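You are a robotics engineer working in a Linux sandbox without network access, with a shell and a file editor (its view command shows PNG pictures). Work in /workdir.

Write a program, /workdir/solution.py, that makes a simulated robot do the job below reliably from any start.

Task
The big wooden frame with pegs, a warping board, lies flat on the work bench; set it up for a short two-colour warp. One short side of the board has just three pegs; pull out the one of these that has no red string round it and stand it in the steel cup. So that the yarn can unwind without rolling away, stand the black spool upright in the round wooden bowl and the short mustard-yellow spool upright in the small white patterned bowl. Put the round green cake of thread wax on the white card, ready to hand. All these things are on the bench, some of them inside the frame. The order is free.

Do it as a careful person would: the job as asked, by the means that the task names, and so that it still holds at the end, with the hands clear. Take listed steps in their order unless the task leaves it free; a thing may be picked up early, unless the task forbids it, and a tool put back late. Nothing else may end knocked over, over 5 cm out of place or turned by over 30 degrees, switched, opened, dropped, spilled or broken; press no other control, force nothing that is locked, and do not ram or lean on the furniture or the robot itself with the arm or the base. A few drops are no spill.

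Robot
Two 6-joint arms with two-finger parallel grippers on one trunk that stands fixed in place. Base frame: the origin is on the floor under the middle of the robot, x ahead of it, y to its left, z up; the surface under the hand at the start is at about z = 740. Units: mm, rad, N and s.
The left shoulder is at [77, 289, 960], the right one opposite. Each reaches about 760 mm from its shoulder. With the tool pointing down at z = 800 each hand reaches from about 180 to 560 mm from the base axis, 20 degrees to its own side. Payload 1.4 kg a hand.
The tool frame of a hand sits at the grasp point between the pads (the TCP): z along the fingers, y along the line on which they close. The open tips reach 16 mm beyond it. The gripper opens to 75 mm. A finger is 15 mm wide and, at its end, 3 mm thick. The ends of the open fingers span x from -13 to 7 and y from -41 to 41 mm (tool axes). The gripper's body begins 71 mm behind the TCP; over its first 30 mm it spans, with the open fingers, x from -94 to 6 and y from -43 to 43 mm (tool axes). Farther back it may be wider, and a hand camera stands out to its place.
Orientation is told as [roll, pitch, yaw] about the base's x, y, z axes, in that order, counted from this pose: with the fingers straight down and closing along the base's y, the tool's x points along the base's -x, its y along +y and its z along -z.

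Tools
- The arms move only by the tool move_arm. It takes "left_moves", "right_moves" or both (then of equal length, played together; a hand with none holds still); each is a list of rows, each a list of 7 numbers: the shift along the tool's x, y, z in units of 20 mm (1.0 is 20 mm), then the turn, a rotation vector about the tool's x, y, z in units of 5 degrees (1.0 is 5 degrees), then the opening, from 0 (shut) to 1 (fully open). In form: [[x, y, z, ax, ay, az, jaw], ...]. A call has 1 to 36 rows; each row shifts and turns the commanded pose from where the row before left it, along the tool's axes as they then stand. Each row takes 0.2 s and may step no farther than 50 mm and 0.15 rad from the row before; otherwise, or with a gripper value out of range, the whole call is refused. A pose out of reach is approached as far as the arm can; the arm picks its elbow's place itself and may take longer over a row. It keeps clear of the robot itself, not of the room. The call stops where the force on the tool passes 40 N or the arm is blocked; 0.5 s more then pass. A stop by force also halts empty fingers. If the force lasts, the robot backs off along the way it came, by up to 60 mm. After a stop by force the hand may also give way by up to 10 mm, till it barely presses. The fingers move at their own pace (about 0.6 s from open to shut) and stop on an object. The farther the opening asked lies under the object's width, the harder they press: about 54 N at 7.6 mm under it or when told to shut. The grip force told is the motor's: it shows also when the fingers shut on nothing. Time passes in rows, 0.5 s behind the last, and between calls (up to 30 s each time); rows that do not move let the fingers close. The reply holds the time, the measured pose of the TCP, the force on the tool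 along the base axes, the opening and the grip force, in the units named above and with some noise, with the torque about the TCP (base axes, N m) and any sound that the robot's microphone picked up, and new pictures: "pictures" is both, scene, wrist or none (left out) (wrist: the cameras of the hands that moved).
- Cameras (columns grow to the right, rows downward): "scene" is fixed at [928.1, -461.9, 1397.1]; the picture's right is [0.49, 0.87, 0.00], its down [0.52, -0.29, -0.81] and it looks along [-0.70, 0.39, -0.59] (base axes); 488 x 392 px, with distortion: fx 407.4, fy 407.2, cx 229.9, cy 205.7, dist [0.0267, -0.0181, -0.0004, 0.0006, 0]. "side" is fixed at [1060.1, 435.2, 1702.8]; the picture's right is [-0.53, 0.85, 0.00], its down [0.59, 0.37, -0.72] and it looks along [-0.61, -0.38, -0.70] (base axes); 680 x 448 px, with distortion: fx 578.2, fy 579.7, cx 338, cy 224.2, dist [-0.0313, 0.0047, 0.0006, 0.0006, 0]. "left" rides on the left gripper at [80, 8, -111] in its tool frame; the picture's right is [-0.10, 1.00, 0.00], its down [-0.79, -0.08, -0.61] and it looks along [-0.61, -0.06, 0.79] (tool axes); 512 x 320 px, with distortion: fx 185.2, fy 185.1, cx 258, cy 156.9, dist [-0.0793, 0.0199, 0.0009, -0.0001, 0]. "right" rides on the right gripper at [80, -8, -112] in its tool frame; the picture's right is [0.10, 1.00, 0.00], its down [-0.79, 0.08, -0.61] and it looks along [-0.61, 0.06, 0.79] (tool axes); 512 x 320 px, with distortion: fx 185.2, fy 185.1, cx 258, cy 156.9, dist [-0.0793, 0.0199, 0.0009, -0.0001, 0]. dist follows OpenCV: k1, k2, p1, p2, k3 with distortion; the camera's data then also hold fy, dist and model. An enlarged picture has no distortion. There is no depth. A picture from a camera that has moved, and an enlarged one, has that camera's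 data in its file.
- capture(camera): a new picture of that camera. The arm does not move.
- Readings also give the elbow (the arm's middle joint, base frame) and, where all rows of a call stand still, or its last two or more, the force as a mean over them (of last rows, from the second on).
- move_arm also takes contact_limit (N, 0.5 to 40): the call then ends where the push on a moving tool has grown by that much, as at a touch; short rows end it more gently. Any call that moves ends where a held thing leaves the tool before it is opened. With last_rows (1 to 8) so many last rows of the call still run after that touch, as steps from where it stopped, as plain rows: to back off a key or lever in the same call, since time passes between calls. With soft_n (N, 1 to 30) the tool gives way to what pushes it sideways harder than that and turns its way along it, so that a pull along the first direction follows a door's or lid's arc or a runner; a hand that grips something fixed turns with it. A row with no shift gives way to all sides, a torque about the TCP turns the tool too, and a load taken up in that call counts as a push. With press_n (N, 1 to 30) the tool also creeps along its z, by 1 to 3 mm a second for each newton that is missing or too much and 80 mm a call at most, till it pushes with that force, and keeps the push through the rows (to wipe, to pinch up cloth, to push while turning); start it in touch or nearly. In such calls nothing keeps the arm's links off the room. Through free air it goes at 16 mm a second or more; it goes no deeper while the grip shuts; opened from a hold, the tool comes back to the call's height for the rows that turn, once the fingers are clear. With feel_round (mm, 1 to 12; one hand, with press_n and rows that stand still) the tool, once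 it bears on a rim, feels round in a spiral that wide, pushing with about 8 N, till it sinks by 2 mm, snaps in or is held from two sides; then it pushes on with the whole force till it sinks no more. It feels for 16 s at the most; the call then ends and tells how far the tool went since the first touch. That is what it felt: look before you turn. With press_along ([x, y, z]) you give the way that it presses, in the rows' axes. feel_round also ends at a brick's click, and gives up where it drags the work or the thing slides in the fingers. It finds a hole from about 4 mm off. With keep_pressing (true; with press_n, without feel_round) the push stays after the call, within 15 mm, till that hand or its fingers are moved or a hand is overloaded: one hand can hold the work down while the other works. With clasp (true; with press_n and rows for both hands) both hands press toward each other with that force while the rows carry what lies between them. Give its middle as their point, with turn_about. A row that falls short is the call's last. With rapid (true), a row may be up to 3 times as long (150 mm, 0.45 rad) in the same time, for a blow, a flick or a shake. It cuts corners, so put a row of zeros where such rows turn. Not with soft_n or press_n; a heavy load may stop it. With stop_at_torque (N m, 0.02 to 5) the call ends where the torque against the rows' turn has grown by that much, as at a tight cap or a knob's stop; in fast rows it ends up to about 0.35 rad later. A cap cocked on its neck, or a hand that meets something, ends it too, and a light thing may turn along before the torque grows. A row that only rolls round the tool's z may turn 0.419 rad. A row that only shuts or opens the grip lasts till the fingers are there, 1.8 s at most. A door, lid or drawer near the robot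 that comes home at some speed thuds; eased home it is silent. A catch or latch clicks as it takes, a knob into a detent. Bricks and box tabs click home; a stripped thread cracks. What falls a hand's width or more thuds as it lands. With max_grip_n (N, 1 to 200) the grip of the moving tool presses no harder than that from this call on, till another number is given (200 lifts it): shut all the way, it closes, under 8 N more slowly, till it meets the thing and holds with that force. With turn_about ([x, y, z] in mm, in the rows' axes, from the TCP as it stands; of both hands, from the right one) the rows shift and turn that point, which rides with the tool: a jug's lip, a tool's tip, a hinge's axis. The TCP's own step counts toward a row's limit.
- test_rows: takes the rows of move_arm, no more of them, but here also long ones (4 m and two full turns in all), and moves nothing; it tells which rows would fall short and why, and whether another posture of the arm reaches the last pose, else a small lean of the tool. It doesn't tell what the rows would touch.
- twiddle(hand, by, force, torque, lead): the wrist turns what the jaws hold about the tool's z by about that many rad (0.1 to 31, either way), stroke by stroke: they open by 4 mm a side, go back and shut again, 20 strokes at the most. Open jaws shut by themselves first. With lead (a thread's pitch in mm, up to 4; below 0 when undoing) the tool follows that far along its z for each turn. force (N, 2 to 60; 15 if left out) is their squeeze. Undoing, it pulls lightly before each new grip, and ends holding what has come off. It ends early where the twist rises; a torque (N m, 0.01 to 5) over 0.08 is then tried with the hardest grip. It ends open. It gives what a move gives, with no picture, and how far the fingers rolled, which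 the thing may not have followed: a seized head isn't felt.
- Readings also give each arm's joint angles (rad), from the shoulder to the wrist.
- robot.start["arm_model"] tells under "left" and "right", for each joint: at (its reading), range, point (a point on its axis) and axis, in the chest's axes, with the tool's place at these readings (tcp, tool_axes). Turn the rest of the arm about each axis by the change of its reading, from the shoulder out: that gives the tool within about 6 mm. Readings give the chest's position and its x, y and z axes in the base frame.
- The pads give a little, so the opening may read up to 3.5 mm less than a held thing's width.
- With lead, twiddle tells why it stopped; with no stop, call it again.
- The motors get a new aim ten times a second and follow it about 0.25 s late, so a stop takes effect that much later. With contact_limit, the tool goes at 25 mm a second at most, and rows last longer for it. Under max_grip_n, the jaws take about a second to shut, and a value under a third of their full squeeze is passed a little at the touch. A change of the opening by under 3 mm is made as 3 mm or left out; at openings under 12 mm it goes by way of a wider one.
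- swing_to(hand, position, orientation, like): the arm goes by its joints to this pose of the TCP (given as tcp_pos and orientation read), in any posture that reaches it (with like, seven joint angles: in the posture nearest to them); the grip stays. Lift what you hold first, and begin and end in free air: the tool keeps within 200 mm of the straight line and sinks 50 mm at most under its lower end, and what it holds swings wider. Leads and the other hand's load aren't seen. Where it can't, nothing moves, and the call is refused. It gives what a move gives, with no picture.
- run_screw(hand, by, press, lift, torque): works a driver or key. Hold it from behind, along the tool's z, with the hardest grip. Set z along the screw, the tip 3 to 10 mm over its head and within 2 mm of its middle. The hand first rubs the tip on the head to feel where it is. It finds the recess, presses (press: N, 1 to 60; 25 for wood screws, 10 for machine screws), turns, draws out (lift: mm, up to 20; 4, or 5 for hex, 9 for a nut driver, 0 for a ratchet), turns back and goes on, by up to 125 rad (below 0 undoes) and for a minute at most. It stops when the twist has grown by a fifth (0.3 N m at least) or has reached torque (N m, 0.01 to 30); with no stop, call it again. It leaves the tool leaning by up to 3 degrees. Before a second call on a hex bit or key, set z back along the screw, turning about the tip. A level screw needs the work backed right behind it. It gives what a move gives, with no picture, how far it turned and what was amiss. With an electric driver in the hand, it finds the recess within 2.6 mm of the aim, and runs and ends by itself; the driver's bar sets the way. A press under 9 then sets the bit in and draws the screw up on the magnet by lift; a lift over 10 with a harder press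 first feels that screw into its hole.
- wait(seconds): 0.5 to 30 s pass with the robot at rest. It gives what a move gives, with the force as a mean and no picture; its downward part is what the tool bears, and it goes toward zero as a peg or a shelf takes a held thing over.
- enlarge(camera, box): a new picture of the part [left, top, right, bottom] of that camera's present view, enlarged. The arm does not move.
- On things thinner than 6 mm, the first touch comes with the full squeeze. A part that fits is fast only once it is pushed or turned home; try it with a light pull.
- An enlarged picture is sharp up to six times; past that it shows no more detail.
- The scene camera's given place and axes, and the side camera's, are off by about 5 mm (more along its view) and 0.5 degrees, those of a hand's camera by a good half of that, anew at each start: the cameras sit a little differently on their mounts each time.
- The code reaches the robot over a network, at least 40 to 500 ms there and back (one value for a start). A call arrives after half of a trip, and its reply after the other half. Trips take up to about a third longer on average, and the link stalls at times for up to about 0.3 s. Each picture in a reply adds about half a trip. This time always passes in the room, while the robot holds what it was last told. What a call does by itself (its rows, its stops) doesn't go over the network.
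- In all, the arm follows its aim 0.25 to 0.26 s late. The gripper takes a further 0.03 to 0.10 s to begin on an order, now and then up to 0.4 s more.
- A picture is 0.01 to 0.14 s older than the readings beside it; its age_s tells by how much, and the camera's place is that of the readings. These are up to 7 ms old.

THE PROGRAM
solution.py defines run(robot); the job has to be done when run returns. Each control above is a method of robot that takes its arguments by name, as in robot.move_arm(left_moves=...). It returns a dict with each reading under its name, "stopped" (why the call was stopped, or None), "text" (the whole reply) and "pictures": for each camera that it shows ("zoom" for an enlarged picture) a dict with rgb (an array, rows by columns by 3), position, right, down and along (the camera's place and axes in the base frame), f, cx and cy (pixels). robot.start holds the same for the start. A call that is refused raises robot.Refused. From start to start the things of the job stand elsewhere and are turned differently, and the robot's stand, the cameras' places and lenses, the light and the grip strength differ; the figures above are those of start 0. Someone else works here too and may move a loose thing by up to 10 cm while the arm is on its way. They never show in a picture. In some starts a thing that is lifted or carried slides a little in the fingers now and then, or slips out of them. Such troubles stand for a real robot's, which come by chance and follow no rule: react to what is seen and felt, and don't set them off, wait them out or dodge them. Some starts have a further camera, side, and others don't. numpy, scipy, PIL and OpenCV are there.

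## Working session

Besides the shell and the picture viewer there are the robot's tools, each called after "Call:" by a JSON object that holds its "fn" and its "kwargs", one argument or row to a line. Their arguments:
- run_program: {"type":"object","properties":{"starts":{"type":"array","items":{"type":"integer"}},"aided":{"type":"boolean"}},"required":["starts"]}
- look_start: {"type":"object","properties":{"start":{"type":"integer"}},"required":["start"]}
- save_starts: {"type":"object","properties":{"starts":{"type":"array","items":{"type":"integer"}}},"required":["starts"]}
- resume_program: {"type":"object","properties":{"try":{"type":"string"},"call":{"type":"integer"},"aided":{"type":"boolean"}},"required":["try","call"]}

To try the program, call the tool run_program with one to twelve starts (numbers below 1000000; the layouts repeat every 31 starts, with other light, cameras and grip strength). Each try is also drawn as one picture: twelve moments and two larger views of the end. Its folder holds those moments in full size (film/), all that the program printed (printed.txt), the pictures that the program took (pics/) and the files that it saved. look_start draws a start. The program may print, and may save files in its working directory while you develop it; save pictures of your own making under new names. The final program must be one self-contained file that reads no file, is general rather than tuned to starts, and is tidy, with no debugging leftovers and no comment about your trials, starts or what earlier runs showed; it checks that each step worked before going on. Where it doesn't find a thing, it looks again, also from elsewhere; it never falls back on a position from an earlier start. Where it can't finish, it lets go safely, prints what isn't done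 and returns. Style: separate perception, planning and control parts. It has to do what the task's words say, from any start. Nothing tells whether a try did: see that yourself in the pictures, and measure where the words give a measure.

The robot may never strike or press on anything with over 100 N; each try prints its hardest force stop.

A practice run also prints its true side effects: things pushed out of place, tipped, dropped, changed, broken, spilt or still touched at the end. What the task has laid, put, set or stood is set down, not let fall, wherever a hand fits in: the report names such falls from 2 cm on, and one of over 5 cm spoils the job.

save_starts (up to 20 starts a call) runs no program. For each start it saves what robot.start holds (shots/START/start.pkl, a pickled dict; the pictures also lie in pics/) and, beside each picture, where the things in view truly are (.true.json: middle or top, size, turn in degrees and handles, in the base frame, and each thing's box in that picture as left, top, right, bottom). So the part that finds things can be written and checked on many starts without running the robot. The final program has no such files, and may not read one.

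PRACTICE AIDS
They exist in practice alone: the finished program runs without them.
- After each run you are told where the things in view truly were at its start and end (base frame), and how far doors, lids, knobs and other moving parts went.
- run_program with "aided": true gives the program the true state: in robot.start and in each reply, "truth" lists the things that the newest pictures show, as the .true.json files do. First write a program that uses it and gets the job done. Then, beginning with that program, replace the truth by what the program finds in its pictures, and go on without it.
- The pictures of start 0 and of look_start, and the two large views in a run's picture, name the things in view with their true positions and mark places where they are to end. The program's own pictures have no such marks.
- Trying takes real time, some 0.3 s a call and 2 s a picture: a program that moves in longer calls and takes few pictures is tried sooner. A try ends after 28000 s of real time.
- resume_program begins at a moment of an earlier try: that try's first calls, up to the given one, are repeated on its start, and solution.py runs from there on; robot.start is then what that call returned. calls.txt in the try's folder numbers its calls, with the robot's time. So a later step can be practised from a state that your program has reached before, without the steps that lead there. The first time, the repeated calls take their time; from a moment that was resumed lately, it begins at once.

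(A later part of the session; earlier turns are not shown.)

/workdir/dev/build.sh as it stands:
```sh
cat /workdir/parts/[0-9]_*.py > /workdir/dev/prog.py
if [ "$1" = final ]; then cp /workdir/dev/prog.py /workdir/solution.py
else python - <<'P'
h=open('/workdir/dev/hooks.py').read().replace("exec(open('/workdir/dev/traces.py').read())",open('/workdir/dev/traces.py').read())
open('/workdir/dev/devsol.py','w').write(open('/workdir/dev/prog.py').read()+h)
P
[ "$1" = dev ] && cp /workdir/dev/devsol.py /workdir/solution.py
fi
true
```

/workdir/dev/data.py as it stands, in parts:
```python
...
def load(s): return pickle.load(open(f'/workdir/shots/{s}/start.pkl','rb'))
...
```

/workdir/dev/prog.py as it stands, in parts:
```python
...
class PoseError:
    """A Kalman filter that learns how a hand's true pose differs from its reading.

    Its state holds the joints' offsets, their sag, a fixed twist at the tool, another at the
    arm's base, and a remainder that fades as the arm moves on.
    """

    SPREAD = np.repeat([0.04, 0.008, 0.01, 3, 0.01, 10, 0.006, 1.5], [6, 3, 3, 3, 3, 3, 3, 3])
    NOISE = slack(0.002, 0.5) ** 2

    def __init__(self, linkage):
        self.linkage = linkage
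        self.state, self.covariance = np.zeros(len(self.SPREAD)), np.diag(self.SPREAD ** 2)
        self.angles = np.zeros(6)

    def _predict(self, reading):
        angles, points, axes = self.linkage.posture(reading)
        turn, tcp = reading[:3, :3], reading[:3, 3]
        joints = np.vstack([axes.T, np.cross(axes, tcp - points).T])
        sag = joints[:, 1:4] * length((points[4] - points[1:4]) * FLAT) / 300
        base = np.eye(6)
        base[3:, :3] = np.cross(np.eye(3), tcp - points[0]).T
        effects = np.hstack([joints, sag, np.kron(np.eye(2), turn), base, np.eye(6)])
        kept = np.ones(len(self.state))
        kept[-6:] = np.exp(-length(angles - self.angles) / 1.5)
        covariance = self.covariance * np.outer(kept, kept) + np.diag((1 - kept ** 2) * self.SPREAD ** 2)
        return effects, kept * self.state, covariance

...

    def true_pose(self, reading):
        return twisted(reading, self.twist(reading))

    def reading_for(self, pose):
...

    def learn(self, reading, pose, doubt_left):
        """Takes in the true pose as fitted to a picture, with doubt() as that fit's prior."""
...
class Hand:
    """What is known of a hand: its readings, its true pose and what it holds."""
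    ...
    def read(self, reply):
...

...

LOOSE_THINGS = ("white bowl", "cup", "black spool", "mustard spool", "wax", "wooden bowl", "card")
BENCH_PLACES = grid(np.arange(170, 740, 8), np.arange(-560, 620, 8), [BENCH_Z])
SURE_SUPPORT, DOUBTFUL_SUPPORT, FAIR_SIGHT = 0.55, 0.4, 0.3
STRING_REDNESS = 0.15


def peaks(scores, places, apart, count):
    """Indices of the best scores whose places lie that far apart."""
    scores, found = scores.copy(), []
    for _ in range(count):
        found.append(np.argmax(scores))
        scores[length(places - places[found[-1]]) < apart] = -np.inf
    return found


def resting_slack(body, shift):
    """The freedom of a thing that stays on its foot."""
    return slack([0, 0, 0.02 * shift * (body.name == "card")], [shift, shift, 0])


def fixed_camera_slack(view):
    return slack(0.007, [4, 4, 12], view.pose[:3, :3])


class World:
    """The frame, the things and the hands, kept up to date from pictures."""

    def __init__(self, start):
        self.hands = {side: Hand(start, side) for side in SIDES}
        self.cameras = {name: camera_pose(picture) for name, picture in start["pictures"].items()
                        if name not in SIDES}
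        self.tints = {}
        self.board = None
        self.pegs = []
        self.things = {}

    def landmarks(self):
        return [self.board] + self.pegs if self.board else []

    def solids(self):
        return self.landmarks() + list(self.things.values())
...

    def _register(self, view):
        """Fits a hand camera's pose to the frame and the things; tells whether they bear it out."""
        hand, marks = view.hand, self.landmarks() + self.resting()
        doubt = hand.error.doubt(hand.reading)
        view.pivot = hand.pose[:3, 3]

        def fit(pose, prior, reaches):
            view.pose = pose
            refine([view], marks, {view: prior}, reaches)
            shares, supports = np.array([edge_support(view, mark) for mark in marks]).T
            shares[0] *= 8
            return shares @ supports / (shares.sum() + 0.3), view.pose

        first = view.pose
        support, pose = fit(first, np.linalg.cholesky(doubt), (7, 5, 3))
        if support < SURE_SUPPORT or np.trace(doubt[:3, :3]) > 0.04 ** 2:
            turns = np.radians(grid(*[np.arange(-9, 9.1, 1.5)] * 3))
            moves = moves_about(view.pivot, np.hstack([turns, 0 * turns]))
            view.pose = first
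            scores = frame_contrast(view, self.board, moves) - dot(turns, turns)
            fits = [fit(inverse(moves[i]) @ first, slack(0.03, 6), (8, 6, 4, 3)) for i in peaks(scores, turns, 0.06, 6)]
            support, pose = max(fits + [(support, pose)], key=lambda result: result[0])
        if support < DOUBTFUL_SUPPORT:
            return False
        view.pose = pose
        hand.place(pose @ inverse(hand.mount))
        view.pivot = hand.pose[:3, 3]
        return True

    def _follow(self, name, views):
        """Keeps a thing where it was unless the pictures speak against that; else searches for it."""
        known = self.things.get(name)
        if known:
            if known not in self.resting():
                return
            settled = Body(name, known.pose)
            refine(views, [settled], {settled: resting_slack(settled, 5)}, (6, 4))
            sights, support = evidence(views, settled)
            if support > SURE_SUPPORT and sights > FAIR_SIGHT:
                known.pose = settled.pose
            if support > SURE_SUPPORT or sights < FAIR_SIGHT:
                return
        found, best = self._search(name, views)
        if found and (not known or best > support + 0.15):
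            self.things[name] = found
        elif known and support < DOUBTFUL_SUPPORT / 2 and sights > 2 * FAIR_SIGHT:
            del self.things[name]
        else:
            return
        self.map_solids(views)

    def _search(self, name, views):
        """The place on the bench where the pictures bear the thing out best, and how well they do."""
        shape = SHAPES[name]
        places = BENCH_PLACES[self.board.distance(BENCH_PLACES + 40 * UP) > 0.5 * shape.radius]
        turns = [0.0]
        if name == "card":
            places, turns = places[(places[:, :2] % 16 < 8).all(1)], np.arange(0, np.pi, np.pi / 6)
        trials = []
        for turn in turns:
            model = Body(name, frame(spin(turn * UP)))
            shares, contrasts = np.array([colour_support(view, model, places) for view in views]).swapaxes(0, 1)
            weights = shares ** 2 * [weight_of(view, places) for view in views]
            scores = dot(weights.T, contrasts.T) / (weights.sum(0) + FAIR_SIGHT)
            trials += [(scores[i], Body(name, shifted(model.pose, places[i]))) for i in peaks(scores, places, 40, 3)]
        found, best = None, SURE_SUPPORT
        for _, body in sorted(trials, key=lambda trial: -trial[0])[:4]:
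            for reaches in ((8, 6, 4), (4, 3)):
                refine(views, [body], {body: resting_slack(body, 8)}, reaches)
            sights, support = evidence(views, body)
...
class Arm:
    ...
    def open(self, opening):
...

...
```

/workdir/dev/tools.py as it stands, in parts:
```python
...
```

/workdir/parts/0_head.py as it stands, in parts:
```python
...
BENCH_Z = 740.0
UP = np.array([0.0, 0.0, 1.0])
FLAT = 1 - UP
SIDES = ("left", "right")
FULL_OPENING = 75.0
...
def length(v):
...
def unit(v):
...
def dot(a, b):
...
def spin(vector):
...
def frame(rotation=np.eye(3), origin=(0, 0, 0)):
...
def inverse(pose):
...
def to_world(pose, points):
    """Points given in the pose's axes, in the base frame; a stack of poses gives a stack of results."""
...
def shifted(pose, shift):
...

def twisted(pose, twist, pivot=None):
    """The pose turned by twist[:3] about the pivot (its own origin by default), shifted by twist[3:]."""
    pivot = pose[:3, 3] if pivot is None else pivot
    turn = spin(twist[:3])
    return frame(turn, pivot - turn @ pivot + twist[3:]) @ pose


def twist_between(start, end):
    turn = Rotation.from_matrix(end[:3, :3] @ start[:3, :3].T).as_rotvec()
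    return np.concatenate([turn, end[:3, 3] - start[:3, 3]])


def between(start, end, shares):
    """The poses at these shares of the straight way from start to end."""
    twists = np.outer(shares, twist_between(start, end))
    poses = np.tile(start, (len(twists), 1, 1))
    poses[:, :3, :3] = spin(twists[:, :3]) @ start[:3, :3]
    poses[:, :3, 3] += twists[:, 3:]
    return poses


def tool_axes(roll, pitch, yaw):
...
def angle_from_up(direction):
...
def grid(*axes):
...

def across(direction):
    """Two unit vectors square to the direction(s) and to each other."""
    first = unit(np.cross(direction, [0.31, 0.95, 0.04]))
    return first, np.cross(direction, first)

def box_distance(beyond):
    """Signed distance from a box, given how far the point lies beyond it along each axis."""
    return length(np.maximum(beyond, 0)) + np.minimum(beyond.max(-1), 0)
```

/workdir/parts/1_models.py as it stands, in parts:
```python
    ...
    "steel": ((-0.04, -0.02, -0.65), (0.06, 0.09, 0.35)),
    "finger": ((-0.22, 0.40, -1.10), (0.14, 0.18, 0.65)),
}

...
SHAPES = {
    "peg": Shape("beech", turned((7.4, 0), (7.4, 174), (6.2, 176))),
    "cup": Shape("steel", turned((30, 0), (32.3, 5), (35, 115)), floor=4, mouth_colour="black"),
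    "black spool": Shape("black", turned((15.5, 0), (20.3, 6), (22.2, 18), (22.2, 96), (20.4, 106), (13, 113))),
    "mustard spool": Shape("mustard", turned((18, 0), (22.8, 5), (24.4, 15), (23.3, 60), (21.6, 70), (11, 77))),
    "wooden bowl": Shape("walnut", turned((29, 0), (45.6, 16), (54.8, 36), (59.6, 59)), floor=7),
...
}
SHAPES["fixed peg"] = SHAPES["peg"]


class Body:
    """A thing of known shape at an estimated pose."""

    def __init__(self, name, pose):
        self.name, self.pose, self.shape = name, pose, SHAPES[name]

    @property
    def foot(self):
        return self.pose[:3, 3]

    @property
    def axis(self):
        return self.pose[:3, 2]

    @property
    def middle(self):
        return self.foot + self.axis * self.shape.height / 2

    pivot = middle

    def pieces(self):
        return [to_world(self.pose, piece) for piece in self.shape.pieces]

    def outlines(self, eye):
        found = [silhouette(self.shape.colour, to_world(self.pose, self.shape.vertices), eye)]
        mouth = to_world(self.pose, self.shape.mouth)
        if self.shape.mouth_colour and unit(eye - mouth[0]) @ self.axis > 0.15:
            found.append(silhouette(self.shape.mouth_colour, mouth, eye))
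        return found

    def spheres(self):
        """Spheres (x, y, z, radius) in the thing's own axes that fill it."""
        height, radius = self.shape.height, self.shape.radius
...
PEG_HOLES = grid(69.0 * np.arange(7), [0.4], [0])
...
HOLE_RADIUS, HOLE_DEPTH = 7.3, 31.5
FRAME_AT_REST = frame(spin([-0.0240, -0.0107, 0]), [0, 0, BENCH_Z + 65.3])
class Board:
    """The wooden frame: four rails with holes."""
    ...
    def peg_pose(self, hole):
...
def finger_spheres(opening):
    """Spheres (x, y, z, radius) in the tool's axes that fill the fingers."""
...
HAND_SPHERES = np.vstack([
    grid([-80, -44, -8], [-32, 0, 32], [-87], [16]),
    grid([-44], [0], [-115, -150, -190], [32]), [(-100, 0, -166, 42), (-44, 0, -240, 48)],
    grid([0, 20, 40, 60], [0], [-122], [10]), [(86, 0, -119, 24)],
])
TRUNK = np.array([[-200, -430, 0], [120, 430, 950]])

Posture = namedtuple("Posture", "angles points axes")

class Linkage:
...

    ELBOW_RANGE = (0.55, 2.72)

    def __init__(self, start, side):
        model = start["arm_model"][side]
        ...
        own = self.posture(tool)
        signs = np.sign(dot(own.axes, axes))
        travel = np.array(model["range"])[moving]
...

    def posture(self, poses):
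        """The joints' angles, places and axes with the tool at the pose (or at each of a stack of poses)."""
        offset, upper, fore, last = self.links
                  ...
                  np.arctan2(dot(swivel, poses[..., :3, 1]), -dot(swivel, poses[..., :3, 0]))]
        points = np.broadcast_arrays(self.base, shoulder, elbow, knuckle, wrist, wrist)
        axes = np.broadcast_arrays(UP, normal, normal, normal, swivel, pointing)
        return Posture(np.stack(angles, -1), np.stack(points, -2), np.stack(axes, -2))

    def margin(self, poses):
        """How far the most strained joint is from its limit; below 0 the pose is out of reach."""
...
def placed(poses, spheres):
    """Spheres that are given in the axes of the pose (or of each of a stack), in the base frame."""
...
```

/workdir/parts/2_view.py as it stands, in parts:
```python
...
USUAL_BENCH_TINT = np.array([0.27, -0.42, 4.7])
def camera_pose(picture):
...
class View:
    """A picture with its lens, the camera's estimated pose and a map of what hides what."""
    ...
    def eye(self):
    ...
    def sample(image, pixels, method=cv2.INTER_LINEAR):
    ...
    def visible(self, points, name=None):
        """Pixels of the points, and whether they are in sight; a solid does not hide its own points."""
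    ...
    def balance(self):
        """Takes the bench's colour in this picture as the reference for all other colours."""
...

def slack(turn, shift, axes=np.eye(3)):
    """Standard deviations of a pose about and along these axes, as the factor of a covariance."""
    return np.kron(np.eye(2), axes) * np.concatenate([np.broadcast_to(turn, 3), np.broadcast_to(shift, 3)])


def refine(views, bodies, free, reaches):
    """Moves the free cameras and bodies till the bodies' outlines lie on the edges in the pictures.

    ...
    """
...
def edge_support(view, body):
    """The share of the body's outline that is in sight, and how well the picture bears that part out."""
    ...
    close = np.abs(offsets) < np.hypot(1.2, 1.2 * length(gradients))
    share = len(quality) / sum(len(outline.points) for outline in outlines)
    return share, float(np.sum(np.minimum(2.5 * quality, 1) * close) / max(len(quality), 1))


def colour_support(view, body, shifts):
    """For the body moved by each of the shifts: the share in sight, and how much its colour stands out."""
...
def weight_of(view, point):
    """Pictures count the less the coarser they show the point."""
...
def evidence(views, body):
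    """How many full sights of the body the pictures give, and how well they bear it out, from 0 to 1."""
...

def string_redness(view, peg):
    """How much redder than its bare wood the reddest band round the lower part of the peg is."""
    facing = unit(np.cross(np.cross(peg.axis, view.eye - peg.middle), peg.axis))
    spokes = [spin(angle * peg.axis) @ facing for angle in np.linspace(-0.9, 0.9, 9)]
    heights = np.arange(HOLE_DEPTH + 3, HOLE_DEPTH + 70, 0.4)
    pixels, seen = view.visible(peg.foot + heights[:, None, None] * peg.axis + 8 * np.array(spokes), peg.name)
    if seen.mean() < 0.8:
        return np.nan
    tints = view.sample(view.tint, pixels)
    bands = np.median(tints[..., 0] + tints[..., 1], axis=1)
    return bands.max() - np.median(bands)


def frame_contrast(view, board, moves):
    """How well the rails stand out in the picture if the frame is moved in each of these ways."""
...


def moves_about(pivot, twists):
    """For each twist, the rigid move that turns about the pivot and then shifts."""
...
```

```bash
cd /workdir; python - <<'E'
import re
def sub(path, old, new, cnt=1):
    s=open(path).read(); assert old in s, (path, old[:60]); open(path,'w').write(s.replace(old,new,cnt))

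# ---- geometry
sub('parts/0_head.py','''def twisted(pose, twist, pivot=None):
    """The pose turned by twist[:3] about the pivot (its own origin by default), shifted by twist[3:]."""
    pivot = pose[:3, 3] if pivot is None else pivot
    turn = spin(twist[:3])
    return frame(turn, pivot - turn @ pivot + twist[3:]) @ pose
''','''def twisted(pose, twist, pivot=None):
    """The pose turned by twist[:3] about the pivot (its own origin by default), shifted by twist[3:].

    Stacks of poses or of twists give a stack.
    """
    pivot = pose[..., :3, 3] if pivot is None else pivot
    move = np.zeros(twist.shape[:-1] + (4, 4)) + np.eye(4)
    move[..., :3, :3] = spin(twist[..., :3].reshape(-1, 3)).reshape(twist.shape[:-1] + (3, 3))
    move[..., :3, 3] = pivot - dot(move[..., :3, :3], pivot[..., None, :]) + twist[..., 3:]
    return move @ pose
''')
sub('parts/0_head.py','''    twists = np.outer(shares, twist_between(start, end))
    poses = np.tile(start, (len(twists), 1, 1))
    poses[:, :3, :3] = spin(twists[:, :3]) @ start[:3, :3]
    poses[:, :3, 3] += twists[:, 3:]
    return poses
''','''    return twisted(start, np.outer(shares, twist_between(start, end)))


def along(way, count):
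    """That many poses on each leg of the way."""
    return np.vstack([between(a, b, np.linspace(0, 1, count)) for a, b in zip(way, way[1:])])
''')
sub('parts/0_head.py','''    return first, np.cross(direction, first)

def box''','''    return first, np.cross(direction, first)


def box''')
sub('parts/0_head.py','def along(way','def sampled(way')
sub('parts/0_head.py','''def across(direction)''','''def slack(turn, shift, axes=np.eye(3)):
    """Standard deviations of a pose about and along these axes, as the factor of a covariance."""
    return np.kron(np.eye(2), axes) * np.concatenate([np.broadcast_to(turn, 3), np.broadcast_to(shift, 3)])


def across(direction)''')
s=open('parts/2_view.py').read()
a=s.index('def slack('); b=s.index('def refine(')
s=s[:a]+s[b:]
s=s[:s.index('def moves_about')].rstrip()+'\n'
a=s.index('def string_redness'); b=s.index('def frame_contrast')
s=s[:a]+'''def string_redness(view, peg):
    """How much redder than its bare wood the reddest band round the peg's lower part is; None if hidden."""
    facing = unit(np.cross(np.cross(peg.axis, view.eye - peg.middle), peg.axis))
    spokes = spin(np.outer(np.linspace(-0.8, 0.8, 9), peg.axis)) @ facing
    heights = np.arange(HOLE_DEPTH + 4, HOLE_DEPTH + 60, 0.3)
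    pixels, seen = view.visible(peg.foot + heights[:, None, None] * peg.axis + 8 * spokes, peg.name)
    if seen.mean() < 0.9:
        return None
    redness = view.sample(view.tint, pixels)[..., :2].sum(-1)
    return np.median(redness.max(0) - np.median(redness, axis=0))


'''+s[b:]
s=s.replace('''    share = len(quality) / sum(len(outline.points) for outline in outlines)
''','''    share = len(quality) / sum(len(outline.points) for outline in outlines)
''')
open('parts/2_view.py','w').write(s)

# ---- models
sub('parts/1_models.py','''    "finger": ((-0.22, 0.40, -1.10), (0.14, 0.18, 0.65)),\n''','')
sub('parts/1_models.py','''    """A thing of known shape at an estimated pose."""

    def __init__(self, name, pose):
        self.name, self.pose, self.shape = name, pose, SHAPES[name]
''','''    """A thing of known shape at an estimated pose, with the ways in which its support lets it move."""

    def __init__(self, name, pose, freedom=STANDING):
        self.name, self.pose, self.freedom, self.shape = name, pose, freedom, SHAPES[name]
''')
sub('parts/1_models.py','''SHAPES["fixed peg"] = SHAPES["peg"]
''','''SHAPES["fixed peg"] = SHAPES["peg"]

GOALS = {"wax": "card", "black spool": "wooden bowl", "mustard spool": "white bowl", "peg": "cup"}

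STANDING = slack(0, [1, 1, 0])
LYING = slack([0, 0, 0.02], [1, 1, 0])
LEANING = slack([0.015, 0.015, 0], [1, 1, 0.5])
IN_HOLE = slack(0, [0, 0, 1])
''')
sub('parts/1_models.py','''    pivot = middle
''','''    pivot = middle

    @property
    def floor(self):
        """The middle of the face on which something stands that is put in or on the thing."""
        return self.foot + self.axis * (self.shape.floor or self.shape.height)
''')
sub('parts/1_models.py','''Posture = namedtuple("Posture", "angles points axes")''','''Posture = namedtuple("Posture", "angles points twists")''')
sub('parts/1_models.py','''    ELBOW_RANGE = (0.55, 2.72)
''','''    ELBOW_RANGE = (0.55, 2.72)
    SOFTNESS = np.array([1, 1, 1, 2, 8, 8])
''')
sub('parts/1_models.py','dot(own.axes, axes)','dot(own.twists[:, :3], axes)')
sub('parts/1_models.py','''        """The joints' angles, places and axes with the tool at the pose (or at each of a stack of poses)."""''','''        """The joints' angles and places, and the twist that each gives the tool, at a pose or a stack of them."""''')
sub('parts/1_models.py','''        points = np.broadcast_arrays(self.base, shoulder, elbow, knuckle, wrist, wrist)
        axes = np.broadcast_arrays(UP, normal, normal, normal, swivel, pointing)
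        return Posture(np.stack(angles, -1), np.stack(points, -2), np.stack(axes, -2))
''','''        points = np.stack(np.broadcast_arrays(self.base, shoulder, elbow, knuckle, wrist, wrist), -2)
        axes = np.stack(np.broadcast_arrays(UP, normal, normal, normal, swivel, pointing), -2)
        twists = np.concatenate([axes, np.cross(axes, poses[..., None, :3, 3] - points)], -1)
        return Posture(np.stack(angles, -1), points, twists)

    def stray(self, pose, direction):
        """The twist off its line that the soft arm makes for each mm that a force bends it in this direction."""
        twists = self.posture(pose).twists
        bend = (self.SOFTNESS * (twists[:, 3:] @ direction)) @ twists
        return bend / (bend[3:] @ direction) - np.append(np.zeros(3), direction)
''')

# ---- world
s=open('parts/3_world.py').read()
a=s.index('    def _predict(self'); b=s.index('    def true_pose')
s=s[:a]+'''    def _effects(self, readings):
        """For each entry of the state: the twist that it gives the tool, and the share of it that has not faded."""
        angles, points, joints = self.linkage.posture(readings)
        sag = joints[..., 1:4, :] * length((points[..., 4:5, :] - points[..., 1:4, :]) * FLAT)[..., None] / 300
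        tool, base, remainder = np.zeros((3,) + joints.shape) + np.eye(6)
        tool[..., :3, :3] = tool[..., 3:, 3:] = np.swapaxes(readings[..., :3, :3], -1, -2)
        base[..., :3, 3:] = np.cross(np.eye(3), readings[..., None, :3, 3] - self.linkage.base)
        kept = np.exp(-length(angles - self.angles)[..., None] * self.FADING)
        return np.swapaxes(np.concatenate([joints, sag, tool, base, remainder], -2), -1, -2), kept

    def _predict(self, reading):
        effects, kept = self._effects(reading)
        covariance = self.covariance * np.outer(kept, kept) + np.diag((1 - kept ** 2) * self.SPREAD ** 2)
        return effects, kept * self.state, covariance

    def twist(self, readings):
        effects, kept = self._effects(readings)
        return dot(effects, (kept * self.state)[..., None, :])

    def doubt(self, reading):
        """The covariance of the twist."""
        effects, _, covariance = self._predict(reading)
        return effects @ covariance @ effects.T + self.NOISE

'''+s[b:]
s=s.replace("    NOISE = slack(0.002, 0.5) ** 2","    FADING = np.repeat([0, 1 / 1.5], [21, 6])\n    NOISE = slack(0.002, 0.5) ** 2")
a=s.index('LOOSE_THINGS = ')
s=s[:a]+'''LOOSE_THINGS = ("white bowl", "cup", "black spool", "mustard spool", "wax", "wooden bowl", "card")
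BENCH_PLACES = grid(np.arange(170, 740, 8), np.arange(-560, 620, 8), [BENCH_Z])
FARTHEST_SHIFT = 140
SURE_SUPPORT, DOUBTFUL_SUPPORT, FAIR_SIGHT = 0.55, 0.4, 0.3


def peaks(scores, places, apart, count):
    """Indices of the best scores whose places lie that far apart."""
    scores, found = scores.copy(), []
    for _ in range(count):
        found.append(np.argmax(scores))
        scores[length(places - places[found[-1]]) < apart] = -np.inf
    return found


def fixed_camera_slack(view):
    return slack(0.007, [4, 4, 12], view.pose[:3, :3])


class World:
    """The frame, the things and the hands, kept up to date from pictures."""

    def __init__(self, start):
        self.hands = {side: Hand(start, side) for side in SIDES}
        self.cameras = {name: camera_pose(picture) for name, picture in start["pictures"].items()
                        if name not in SIDES}
        self.tints = {}
        self.board = None
        self.pegs = []
        self.things = {}
        self.sought = list(LOOSE_THINGS)
        self.handled = set()
        self.in_sight = set()

    def landmarks(self):
        return [self.board] + self.pegs if self.board else []

    def solids(self):
        return self.landmarks() + list(self.things.values())

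    def resting(self):
        """The things that no hand holds."""
        return [thing for thing in self.things.values() if all(thing is not h.load for h in self.hands.values())]

    def at_goal(self, name):
        """Whether the thing stands in or on its goal, as far as is known."""
        thing, goal = self.things.get(name), self.things.get(GOALS[name])
        if not goal or thing not in self.resting():
            return False
        lean, aside = (0.55, 30) if name == "peg" else (0.15, 20)
        return angle_from_up(thing.axis) < lean and length(thing.foot - goal.floor) < aside

    def view(self, camera, picture, enlarged=False):
        hand = self.hands.get(camera)
        view = View(picture, hand.pose @ hand.mount if hand else self.cameras[camera],
                    self.tints.get(camera, USUAL_BENCH_TINT))
        view.camera, view.hand = camera, hand
        self.map_solids([view])
        if not enlarged:
            view.balance()
            self.tints.setdefault(camera, view.bench_tint)
        return view

    def map_solids(self, views):
        pieces = [(solid.name, piece) for solid in self.solids() for piece in solid.pieces()]
        pieces += [("hand", piece) for hand in self.hands.values() for piece in hand.pieces()]
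        for view in views:
            view.map_solids(pieces, np.vstack([h.spheres() for h in self.hands.values() if h is not view.hand]))

    def survey(self, pictures):
        """Builds the world from a picture of every camera; returns their views, or None if the frame is not found."""
        views = [self.view(camera, picture) for camera, picture in pictures.items()]
        fixed = [view for view in views if not view.hand]
        self.board = self._find_frame(fixed)
        if not self.board:
            return None
        self.update(fixed)
        self.find_pegs(self.update(views))
        free = {thing: 4 * thing.freedom for thing in self.things.values()}
        free.update({view: fixed_camera_slack(view) for view in fixed})
        refine(fixed, self.solids(), free, (6, 5, 4, 3, 2))
        self.cameras = {view.camera: view.pose for view in fixed}
        self.things = {}
        return self.update(views)

    def find_pegs(self, views):
        """Takes the three holes that look most like having a peg; tells whether that is beyond doubt."""
        pegs = [Body("fixed peg", self.board.peg_pose(hole)) for hole in range(len(PEG_HOLES))]
        supports = np.array([evidence(views, peg)[1] for peg in pegs])
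        order = np.argsort(-supports)
        self.pegs = [pegs[hole] for hole in sorted(order[:3])]
        self.map_solids(views)
        return supports[order[2]] > supports[order[3]] + 0.15

    def take_as_idle(self, peg):
        self.pegs.remove(peg)
        self.things["peg"] = Body("peg", peg.pose, IN_HOLE)
        self.sought.append("peg")

    @staticmethod
    def _find_frame(views):
        board = Board(shifted(FRAME_AT_REST, [360, -150, 0]))
        for turns, xs, ys in ((np.arange(-0.28, 0.29, 0.035), np.arange(-156, 157, 12), np.arange(-204, 205, 12)),
                              (np.arange(-0.04, 0.05, 0.01), np.arange(-15, 16, 5), np.arange(-15, 16, 5))):
            moves = twisted(np.eye(4), grid([0], [0], turns, xs, ys, [0]), board.pivot)
            scores = sum(frame_contrast(view, board, moves) for view in views)
            board.pose = moves[np.argmax(scores)] @ board.pose
        free = {view: fixed_camera_slack(view) for view in views}
        free[board] = slack([0, 0, 0.02], [8, 8, 0])
        refine(views, [board], free, (7, 6, 5, 4, 3, 2, 2))
        return board if max(edge_support(view, board)[1] for view in views) > DOUBTFUL_SUPPORT else None

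    def follow_frame(self, views):
        """Fits the frame anew to pictures of the fixed cameras, in case it has shifted."""
        before = self.board.pose
        refine(views, [self.board], {self.board: slack([0.001, 0.001, 0.01], [5, 5, 1])}, (6, 4, 3, 2))
        for peg in self.pegs:
            peg.pose = self.board.pose @ inverse(before) @ peg.pose

    def update(self, views):
        """Takes in pictures of one moment: places the hands, then follows or finds the things.

        Returns the views whose cameras could be placed.
        """
        views = [view for view in views if not view.hand or self._register(view)]
        self.in_sight = set()
        self.map_solids(views)
        if views:
            for name in self.sought:
                self._follow(name, views)
            self._fit_together(views)
        return views

    def fit_load(self, hand, views):
        """Finds how the load lies in the fingers now, where it may have slid or swung."""
        load, (_, closing, _, pads) = hand.load, hand.pose[:3].T
        about_pads = slack([0.01, 0.06, 0.01], [4, 1, 4], hand.pose[:3, :3])
        about_pads[3:] += np.cross(about_pads[:3].T, load.pivot - pads).T
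        fits = []
        for swing, slide in grid([0, -0.13, 0.13], [0, 10]):
            trial = Body(load.name, twisted(load.pose, np.append(swing * closing, -slide * UP), pads))
            refine(views, [trial], {trial: about_pads}, (8, 5, 3, 2))
            fits.append((evidence(views, trial)[1] - 0.2 * abs(swing) - 0.002 * slide, trial.pose))
        support, pose = max(fits, key=lambda fit: fit[0])
        if support > DOUBTFUL_SUPPORT:
            load.pose, hand.hold = pose, inverse(hand.pose) @ pose
        return support

'''+s[s.index('    def _register(self'):s.index('    def _follow(self')]+'''    def _follow(self, name, views):
        """Keeps a thing where it was unless the pictures speak against that; else searches for it."""
        known = self.things.get(name)
        if known:
            if known not in self.resting():
                return
            settled = Body(name, known.pose)
            refine(views, [settled], {settled: 5 * known.freedom}, (6, 4))
            sights, support = evidence(views, settled)
            if support > SURE_SUPPORT and sights > FAIR_SIGHT:
                known.pose = settled.pose
                self.in_sight.add(name)
            if support > SURE_SUPPORT or sights < FAIR_SIGHT:
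                return
        found, best = self._search(name, views)
        if found and (not known or best > support + 0.15):
            self.things[name] = found
            self.in_sight.add(name)
        elif known and support < DOUBTFUL_SUPPORT / 2 and sights > 2 * FAIR_SIGHT:
            del self.things[name]
        else:
            return
        self.map_solids(views)

    def _ways_to_rest(self, name):
        """Yields models of the thing at the origin, each with the places where it may rest like that."""
        shape, known, goal = SHAPES[name], self.things.get(name), self.things.get(GOALS.get(name))
        places = BENCH_PLACES[self.board.distance(BENCH_PLACES + 40 * UP) > 0.5 * shape.radius]
        if known:
            places = places[length((places - known.middle) * FLAT) < FARTHEST_SHIFT]
        sparse = places[(places[:, :2] % 16 < 8).all(1)]
        headings = spin(np.outer(np.arange(12) * np.pi / 6, UP))
        if name == "card":
            yield from ((Body(name, frame(turn), LYING), sparse) for turn in headings[:6])
        elif name != "peg":
            yield Body(name, np.eye(4)), places
        if name not in self.handled:
            return
        if shape.height > 2 * shape.radius:
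            lying = frame(spin([0, np.pi / 2, 0]), [-shape.height / 2, 0, shape.radius])
            yield from ((Body(name, frame(turn) @ lying, LYING), places) for turn in headings)
        if name == "peg":
            feet = [self.board.peg_pose(hole)[:3, 3] + rise * UP for hole in range(7) for rise in (0, 10, 20)]
            free = [foot for foot in feet if min(length((foot - peg.foot) * FLAT) for peg in self.pegs) > 20]
            yield Body(name, frame(self.board.pose[:3, :3]), IN_HOLE), np.array(free)
        if goal:
            floor = goal.floor + grid(*[np.arange(-24, 25, 8)] * 2, [0])
            for lean, turns in ((0, headings[:1]), (0.2, headings), (0.4, headings)):
                yield from ((Body(name, frame(turn @ spin([lean, 0, 0])), LEANING), floor) for turn in turns)

    def _search(self, name, views):
        """The resting pose that the pictures bear out best, and how well they do."""
        trials = []
        for model, places in self._ways_to_rest(name):
            shares, contrasts = np.array([colour_support(view, model, places) for view in views]).swapaxes(0, 1)
            weights = shares ** 2 * [weight_of(view, places) for view in views]
            scores = dot(weights.T, contrasts.T) / (weights.sum(0) + FAIR_SIGHT)
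            trials += [(scores[i], Body(name, shifted(model.pose, places[i]), model.freedom))
                       for i in peaks(scores, places, 40, 3)]
        found, best = None, SURE_SUPPORT
        for _, body in sorted(trials, key=lambda trial: -trial[0])[:8 if name in self.handled else 4]:
            for reaches in ((8, 6, 4), (4, 3)):
                refine(views, [body], {body: 8 * body.freedom}, reaches)
            sights, support = evidence(views, body)
            if sights > FAIR_SIGHT and support > best:
                found, best = body, support
        return found, best

    def _fit_together(self, views):
        """Fits the hand cameras and the things jointly, and learns the hands' errors from that."""
        things = [thing for thing in self.resting() if evidence(views, thing)[1] > DOUBTFUL_SUPPORT]
        free = {thing: 1.5 * thing.freedom for thing in things}
        free.update({view: np.linalg.cholesky(view.hand.error.doubt(view.hand.reading))
                     for view in views if view.hand})
        left = refine(views, self.landmarks() + things, free, (4, 3, 2)) if free else {}
        for view in views:
            if view.hand:
                view.hand.error.learn(view.hand.reading, view.pose @ inverse(view.hand.mount), left[view])
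                view.hand.place()
'''
s=s.replace("moves = moves_about(view.pivot, np.hstack([turns, 0 * turns]))","moves = twisted(np.eye(4), np.hstack([turns, 0 * turns]), view.pivot)")
open('parts/3_world.py','w').write(s)
E
cat > parts/4_plan.py <<'E'


# ======================================================================================
# Planning
# ======================================================================================

# pad: the point of the tool that takes the thing; height: where on the thing's axis it does so;
# release: the opening that lets it go; leans: how it may lean when it is set down.
Grip = namedtuple("Grip", "pad height force release leans")
GRIPS = {
    "wax": Grip((1, 0, 11.5), 10, 22, 60, (0, 0.1, 0.2)),
    "peg": Grip((-3, 0, 2), 142, 60, 60, (0, 0.1)),
    "black spool": Grip((-3, 0, 2), 76, 40, 72, (0,)),
    "mustard spool": Grip((-3, 0, 3), 50, 40, 61, (0,)),
}
PARKING = {"left": (250, 400, 985), "right": (250, -410, 985)}
CRUISE_Z = BENCH_Z + 130

# The hand comes by way of far and near to the final pose, and then goes to away.
Stance = namedtuple("Stance", "cost far near final away")


def hold_for(name, tilt):
    """The pose of a thing in the tool's axes if it is taken with the tool tilted that far from its axis."""
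    grip = GRIPS[name]
    return frame(origin=grip.pad) @ inverse(frame(tool_axes(0, -tilt, 0), grip.height * UP))


def shortfall(values, wanted):
    return (np.maximum(wanted - values, 0) / wanted) ** 2


class Planner:
    """Chooses arms, grasps and ways that are in reach and clear of everything known."""

    def __init__(self, world):
        self.world = world

    def gaps(self, hand, poses, spheres, ignore=None):
        """For each of the tool's poses, the smallest gap between the spheres it carries and any solid."""
        spheres = placed(poses, spheres)
        centres = spheres[..., :3]
        distances = [solid.distance(centres) for solid in self.world.solids()
                     if solid not in (hand.load, ignore) and solid.name != "card"]
        distances.append(box_distance(np.maximum(TRUNK[0] - centres, centres - TRUNK[1])))
        return (np.min(distances, axis=0) - spheres[..., 3]).min(-1)

    @staticmethod
    def heights(poses, spheres):
        """For each of the tool's poses, how far the spheres it carries are above the bench."""
        return (to_world(poses, spheres[:, :3])[..., 2] - spheres[:, 3]).min(-1) - BENCH_Z

    @staticmethod
    def margins(hand, poses):
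        return hand.linkage.margin(hand.error.reading_for(poses))

    def _best_stance(self, hand, stances, thing, opening):
        """The cheapest of the stances, rated by reach and by room; None if none of them will do."""
        corners = np.array([stance[1:] for stance in stances])
        margins = self.margins(hand, corners).min(1)
        fingers = finger_spheres(opening)
        usable = np.flatnonzero((margins > 0.06) & (self.heights(corners[:, 2], fingers) > -2))
        if not len(usable):
            return None
        poses = np.array([sampled(way, 4) for way in corners[usable]])
        body_gaps = np.minimum(self.gaps(hand, poses, HAND_SPHERES), self.heights(poses, HAND_SPHERES)).min(1)
        finger_gaps = self.gaps(hand, poses, fingers, thing).min(1)
        twist = np.abs(hand.linkage.posture(corners[usable, 2]).angles[:, 4:]).sum(1)
        costs = (np.array([stances[i].cost for i in usable]) + 0.15 * twist + 2 * shortfall(margins[usable], 0.4)
                 + 4 * shortfall(body_gaps, 22) + 3 * shortfall(finger_gaps, 12))
        costs[np.minimum(body_gaps, finger_gaps) < 0] = np.inf
        best = np.argmin(costs)
        return stances[usable[best]]._replace(cost=costs[best]) if np.isfinite(costs[best]) else None

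    @staticmethod
    def _turns(pose, hold, like):
        """The tool's poses that have the thing at this pose, turned about its axis; with a price for each."""
        finals = twisted(pose @ inverse(hold), np.outer(np.radians(np.arange(0, 360, 7.5)), [*pose[:3, 2], 0, 0, 0]),
                         pose[:3, 3])
        return [(0 if like is None else 3 * length(twist_between(like, final)[:3]), final)
                for final in finals if final[2, 2] < -0.3]

    def pick_stance(self, hand, thing, hold, like=None):
        """How to come at a thing so that it is held in this way; near to the pose like, if given."""
        lift = (HOLE_DEPTH + 25) * thing.axis if thing.freedom is IN_HOLE else 40 * UP
        stances = []
        for price, final in self._turns(thing.pose, hold, like):
            near = shifted(final, -42 * final[:3, 2])
            for extra, back in ((0, -final[:3, 2]), (0.3, UP)):
                far = shifted(near, 45 * back)
                far[2, 3] = max(far[2, 3], CRUISE_Z + 15)
                stances.append(Stance(price + extra, far, near, final, shifted(final, lift)))
        return self._best_stance(hand, stances, thing, FULL_OPENING) if stances else None

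    def place_stance(self, hand, thing, hold, goal, like=None):
        """How to set down a thing that is held in this way on the middle of the goal's floor."""
        grip, stances = GRIPS[thing.name], []
        rim = max(goal.foot[2] + goal.shape.height - goal.floor[2] + 16, 35)
        for (price, upright), lean in itertools.product(self._turns(frame(origin=goal.floor), hold, like), grip.leans):
            final = twisted(upright, lean * np.append(-upright[:3, 1], thing.shape.radius * UP), goal.floor)
            near = shifted(final, rim * UP)
            far = shifted(near, -50 * unit(np.cross(final[:3, 1], UP)))
            far[2, 3] = max(far[2, 3], CRUISE_Z)
            stances.append(Stance(price + 4 * lean, far, near, final, shifted(final, 25 * UP - 55 * final[:3, 2])))
        return self._best_stance(hand, stances, thing, grip.release) if stances else None

    def grasp(self, thing, goal):
        """The hand and the hold with which the thing is best taken and set down; None if there are none."""
        options = []
        for hand, tilt in itertools.product(self.world.hands.values(), np.radians(np.arange(5, 61, 5))):
            hold = hold_for(thing.name, tilt)
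            pick = self.pick_stance(hand, thing, hold)
            place = pick and self.place_stance(hand, thing, hold, goal)
            if place:
                options.append((pick.cost + place.cost + abs(tilt - 0.4), hand, hold))
        return min(options, key=lambda option: option[0])[1:] if options else None

    def route(self, hand, goal):
        """Poses by way of which the hand gets to the goal with its load; None if there is no clear way."""
        start = hand.pose
        spheres = [HAND_SPHERES, finger_spheres(hand.opening)]
        if hand.load:
            spheres.append(placed(hand.hold, hand.load.spheres()))
        spheres = np.vstack(spheres)
        sideways = unit(np.cross(UP, goal[:3, 3] - start[:3, 3]))
        ways = [between(start, goal, [0, 0.33, 0.67, 1])]
        for shares, rise, swerve in itertools.product(((0, 1), (0, 0.7), (0.3, 1), (0.3, 0.7)),
                                                      (0, 35, 70, 120, 170), (0, -70, 70)):
            way = between(start, goal, [0, *shares, 1])
            way[1:3, 2, 3] = max(start[2, 3], goal[2, 3]) + rise
            way[1:3, :3, 3] += np.outer(np.mod(shares, 1) > 0, swerve * sideways)
            ways.append(way)
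        poses = np.array([sampled(way, 12) for way in ways])
        margins, heights = self.margins(hand, poses), self.heights(poses, spheres)
        gaps = np.minimum(self.gaps(hand, poses, spheres), heights)
        strain = 20 * shortfall(gaps, 35) + 10 * shortfall(margins, 0.2) + shortfall(heights, 60 if hand.load else 130)
        costs = dot(length(np.diff(poses[..., :3, 3], axis=1)), 1 + strain[:, 1:])
        clear = (gaps.min(1) > min(4, gaps[0, 0] - 1)) & (margins.min(1) > min(0, margins[0, 0] - 0.01))
        return ways[np.argmin(np.where(clear, costs, np.inf))][1:] if clear.any() else None

    def viewpoint(self, hand, target, heading):
        """A pose from which the hand's camera sees the target, looking about along the heading; or None."""
        poses, costs = [], []
        for turn, tilt, distance in grid(np.linspace(-0.9, 0.9, 13), np.radians([10, 20, 30, 40]), [260, 320, 380]):
            axes = tool_axes(0, -tilt, heading + turn)
            poses.append(frame(axes, target - axes @ (hand.mount[:3, 3] + distance * unit(np.array([-0.3, 0, 1])))))
            costs.append(abs(turn) + abs(tilt - 0.5) + distance / 400)
        poses = np.array(poses)
        gaps = self.gaps(hand, poses, np.vstack([HAND_SPHERES, finger_spheres(FULL_OPENING)]))
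        fit = (self.margins(hand, poses) > 0.2) & (gaps > 40) & (poses[:, 2, 3] > CRUISE_Z + 30)
        return poses[np.argmin(np.where(fit, costs, np.inf))] if fit.any() else None
E
cat > dev/t_plan.py <<'E'
from tools import *; import sys,time,pickle,os
for s in eval(sys.argv[1]):
    d=load(s); W=World(d); W.survey(d['pictures']); W.take_as_idle(W.pegs[0]); PL=Planner(W)
    def desc(p): return 'h%d t%d'%(np.degrees(np.arctan2(-p[0,1],p[1,1])),np.degrees(angle_from_up(-p[:3,2])))
    o='%d '%s
    for n,g in GOALS.items():
        t0=time.time(); r=PL.grasp(W.things[n],W.things[g]); t1=time.time()
        if not r: o+=' | %s NO PLAN'%n[:3]; continue
        h,hold=r; th=W.things[n]; a=PL.pick_stance(h,th,hold); b=PL.place_stance(h,th,hold,W.things[g])
        def gap(st,op): 
            ps=sampled(st[1:],5); return '(%.0f %.0f %.2f)'%(min(99,PL.gaps(h,ps,HAND_SPHERES).min()),min(99,PL.gaps(h,ps,finger_spheres(op),th).min()),PL.margins(h,ps).min())
        o+=' | %s %s %s>%s %s'%(h.side[0],desc(a.final),gap(a,75),desc(b.final),gap(b,GRIPS[n].release))
        h.place(frame(tool_axes(0,0,0),PARKING[h.side])); h.opening=75; r1=PL.route(h,a.far)
        h.load,h.hold=th,hold; h.opening=2*th.shape.radius; h.place(a.away); r2=PL.route(h,b.far); t2=time.time()
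        h.place(b.final); h.load=None; h.place(frame(tool_axes(0,0,0),PARKING[h.side]))
        o+=(' NO ROUTE1' if r1 is None else '')+(' NO ROUTE2' if r2 is None else '')
    print(o,'%.1f'%(t1-t0),flush=True)
E
sh dev/build.sh; cd dev; export OMP_NUM_THREADS=1; (python t_plan.py "range(0,16)" > /tmp/a.txt & python t_plan.py "range(16,31)" > /tmp/b.txt; wait); cat /tmp/a.txt /tmp/b.txt
```

```text
0  | l h-15 t15 (28 21 0.69)>h-45 t15 (27 21 0.61) | l h-7 t20 (32 58 0.38)>h-14 t20 (32 18 0.84) | r h-37 t4 (24 53 0.26)>h0 t4 (73 7 0.59) | l h-52 t31 (40 95 0.37)>h-37 t29 (95 15 0.53) 1.4
1  | l h-22 t20 (18 16 0.64)>h-45 t25 (21 12 0.49) | l h-7 t20 (32 58 0.67)>h-14 t20 (32 18 0.48) | r h-22 t20 (43 13 0.40)>h-7 t20 (50 7 0.38) | l h-52 t41 (43 95 0.38)>h-30 t39 (88 15 0.57) 1.2
2  | l h-22 t20 (17 15 0.65)>h-45 t20 (25 17 0.25) | l h-7 t25 (31 57 0.55)>h-7 t25 (28 18 0.70) | r h-7 t4 (34 73 0.29)>h0 t4 (73 7 0.52) | l h-52 t41 (43 95 0.41)>h-30 t39 (88 15 0.56) 1.2
3  | l h-22 t20 (17 16 0.58)>h-45 t25 (21 11 0.47) | l h-7 t20 (32 58 0.68)>h-14 t20 (32 18 0.44) | r h-82 t25 (32 26 0.33)>h-7 t25 (29 8 0.46) | r h22 t35 (42 96 0.71)>h52 t35 (91 15 0.39) 1.2
4  | l h-22 t20 (17 16 0.62)>h-45 t25 (21 12 0.46) | l h-7 t20 (32 58 0.69)>h-14 t20 (32 18 0.44) | r h-82 t25 (32 21 0.34)>h-7 t25 (26 8 0.48) | r h22 t40 (43 96 0.61)>h45 t39 (88 15 0.54) 1.1
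5  | l h-15 t15 (28 21 0.53)>h-45 t15 (26 21 0.48) | l h-7 t20 (32 58 0.46)>h-14 t20 (32 18 0.67) | r h52 t4 (23 41 0.08)>h-7 t4 (73 7 0.64) | r h29 t29 (40 96 0.64)>h52 t30 (95 15 0.38) 1.3
6  | r h37 t20 (20 18 0.78)>h29 t31 (42 21 0.43) | l h-14 t20 (32 54 0.70)>h-14 t20 (32 18 0.37) | r h-97 t24 (31 13 0.36)>h-15 t24 (26 8 0.49) | r h14 t30 (40 96 0.73)>h45 t29 (95 15 0.45) 1.1
7  | l h-22 t20 (17 16 0.69)>h-45 t20 (26 17 0.26) | l h-7 t20 (32 58 0.64)>h-14 t20 (32 18 0.54) | r h14 t4 (31 18 0.30)>h-14 t4 (73 7 0.59) | r h22 t35 (42 96 0.72)>h45 t34 (91 15 0.34) 1.2
8  | l h-22 t20 (17 15 0.70)>h-45 t20 (25 17 0.29) | l h-7 t25 (31 57 0.52)>h-7 t25 (28 18 0.73) | r h-90 t24 (37 57 0.34)>h-7 t25 (26 8 0.68) | l h-52 t41 (43 95 0.46)>h-30 t39 (88 15 0.54) 1.1
9  | l h-22 t20 (17 15 0.42)>h-45 t25 (21 13 0.35) | l h-14 t20 (32 53 0.67)>h-14 t20 (32 18 0.45) | r h-14 t20 (43 29 0.36)>h-7 t20 (47 7 0.71) | r h15 t30 (40 96 0.69)>h45 t29 (95 15 0.36) 1.0
10  | l h-15 t15 (28 22 0.65)>h-45 t15 (27 21 0.54) | l h-7 t20 (32 57 0.42)>h-14 t20 (32 18 0.81) | r h0 t4 (25 50 0.26)>h0 t4 (67 7 0.63) | r h30 t29 (40 96 0.66)>h52 t30 (95 15 0.37) 1.3
11  | l h-22 t20 (17 16 0.66)>h-45 t25 (21 12 0.50) | l h-7 t25 (31 57 0.56)>h-7 t25 (28 18 0.67) | r h-14 t20 (43 18 0.41)>h7 t20 (40 7 0.32) | l h-52 t41 (43 95 0.40)>h-30 t39 (88 15 0.57) 1.1
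12  | l h-22 t20 (17 15 0.82)>h-45 t20 (26 17 0.51) | l h0 t24 (31 61 0.50)>h-7 t25 (29 18 0.81) | r h75 t24 (41 21 0.36)>h0 t24 (26 8 0.54) | l h-45 t31 (40 95 0.37)>h-22 t29 (95 15 0.63) 1.1
13  | l h-22 t20 (17 16 0.17)>h-45 t31 (16 7 0.19) | l h-7 t30 (30 56 0.66)>h0 t29 (32 18 0.40) | r h7 t25 (35 19 0.65)>h-7 t25 (61 8 0.82) | r h22 t45 (45 96 0.62)>h45 t45 (81 16 0.52) 0.9
14  | l h-22 t20 (17 16 0.39)>h-45 t25 (21 12 0.33) | l h-14 t20 (32 53 0.68)>h-14 t20 (32 18 0.42) | r h59 t24 (41 64 0.34)>h-7 t25 (57 8 0.48) | r h14 t30 (40 96 0.72)>h45 t29 (95 15 0.38) 1.2
15  | r h45 t29 (3 15 0.86)>h29 t41 (22 23 0.36) | l h-15 t29 (30 51 0.60)>h0 t29 (33 18 0.47) | r h-22 t20 (39 74 0.30)>h-14 t20 (39 7 0.81) | r h14 t40 (43 96 0.76)>h37 t39 (88 15 0.48) 0.9
16  | r h37 t20 (20 18 0.78)>h29 t31 (42 21 0.40) | l h-15 t24 (31 52 0.60)>h-15 t24 (20 18 0.57) | r h-22 t20 (43 29 0.32)>h-14 t20 (38 7 0.64) | r h14 t30 (40 96 0.74)>h45 t29 (95 15 0.41) 1.2
17  | l h-22 t20 (17 15 0.44)>h-45 t25 (21 12 0.38) | l h-14 t20 (32 53 0.66)>h-14 t20 (32 18 0.47) | r h-82 t25 (32 28 0.36)>h-7 t25 (26 8 0.57) | r h14 t30 (40 96 0.73)>h45 t29 (95 15 0.42) 1.2
18  | l h-22 t20 (17 16 0.67)>h-45 t20 (25 17 0.24) | l h-7 t25 (31 56 0.55)>h-7 t25 (28 18 0.69) | r h7 t4 (24 35 0.26)>h0 t4 (69 7 0.65) | l h-52 t41 (43 95 0.41)>h-30 t39 (88 15 0.56) 1.3
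19  | l h-15 t15 (28 21 0.70)>h-45 t15 (26 20 0.70) | l h0 t20 (32 62 0.40)>h-7 t20 (38 18 0.79) | r h0 t4 (47 39 0.31)>h14 t4 (52 7 0.69) | l h-52 t26 (39 95 0.43)>h-30 t24 (98 15 0.53) 1.5
20  | l h-22 t20 (17 15 0.50)>h-45 t25 (22 12 0.43) | l h-14 t20 (32 53 0.64)>h-14 t20 (32 18 0.51) | r h-7 t4 (26 33 0.32)>h-14 t4 (73 7 0.55) | r h14 t35 (42 96 0.72)>h45 t34 (91 15 0.49) 1.2
21  | l h-22 t20 (17 15 0.65)>h-45 t25 (21 12 0.47) | l h-7 t25 (31 56 0.57)>h-7 t25 (28 18 0.65) | r h14 t4 (42 16 0.31)>h0 t4 (73 7 0.63) | r h22 t35 (42 96 0.72)>h45 t34 (91 15 0.33) 1.2
22  | l h-22 t20 (17 16 0.28)>h-45 t31 (17 7 0.27) | l h-7 t30 (30 55 0.63)>h0 t29 (33 18 0.46) | r h-7 t20 (43 52 0.35)>h7 t20 (54 7 0.75) | r h22 t45 (45 96 0.65)>h45 t45 (81 16 0.46) 0.9
23  | l h-97 t20 (20 14 0.41)>h-45 t20 (25 17 0.44) | l h-14 t20 (32 54 0.50)>h-22 t20 (29 18 0.68) | r h75 t24 (41 37 0.07)>h-22 t24 (33 8 0.44) | r h14 t25 (39 96 0.61)>h45 t24 (98 15 0.41) 1.4
24  | l h-22 t20 (18 15 0.23)>h-45 t31 (16 6 0.23) | l h-7 t30 (30 55 0.64)>h-7 t30 (20 18 0.45) | r h-7 t15 (45 77 0.36)>h0 t15 (58 7 0.71) | r h22 t45 (45 96 0.65)>h45 t45 (81 16 0.46) 0.9
25  | l h-22 t20 (17 15 0.60)>h-45 t25 (21 12 0.21) | l h0 t24 (31 61 0.73)>h-7 t25 (28 18 0.39) | r h14 t20 (43 41 0.31)>h0 t20 (46 7 0.81) | l h-45 t41 (43 95 0.50)>h-22 t39 (88 15 0.64) 1.0
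26  | l h-22 t20 (17 16 0.61)>h-45 t25 (21 12 0.45) | l h-7 t25 (31 56 0.58)>h-7 t25 (29 18 0.63) | r h-7 t20 (43 42 0.35)>h7 t20 (53 7 0.66) | r h22 t35 (42 92 0.72)>h52 t35 (91 15 0.32) 1.1
27  | l h-22 t20 (17 16 0.70)>h-45 t20 (25 18 0.32) | l h-7 t25 (31 57 0.51)>h-7 t25 (28 18 0.75) | r h-7 t15 (45 33 0.36)>h0 t15 (57 7 0.73) | l h-52 t41 (43 95 0.48)>h-30 t39 (88 15 0.53) 1.1
28  | l h-22 t20 (17 16 0.63)>h-45 t25 (21 12 0.47) | l h-7 t25 (31 57 0.57)>h-7 t25 (28 18 0.65) | r h67 t24 (41 65 0.29)>h0 t24 (48 8 0.49) | r h22 t40 (43 96 0.62)>h45 t39 (88 15 0.52) 1.0
29  | l h-97 t20 (21 14 0.35)>h-45 t20 (26 17 0.28) | l h-7 t20 (32 57 0.64)>h-14 t20 (32 18 0.54) | r h-45 t20 (43 16 0.39)>h-7 t20 (50 7 0.34) | r h22 t35 (42 96 0.71)>h52 t35 (91 15 0.36) 1.2
30  | l h-22 t20 (17 16 0.78)>h-45 t20 (26 17 0.47) | l h0 t24 (31 61 0.51)>h-7 t25 (28 18 0.79) | r h7 t15 (45 49 0.35)>h15 t15 (48 7 0.80) | l h-45 t31 (40 95 0.32)>h-22 t29 (95 15 0.65) 1.3
```

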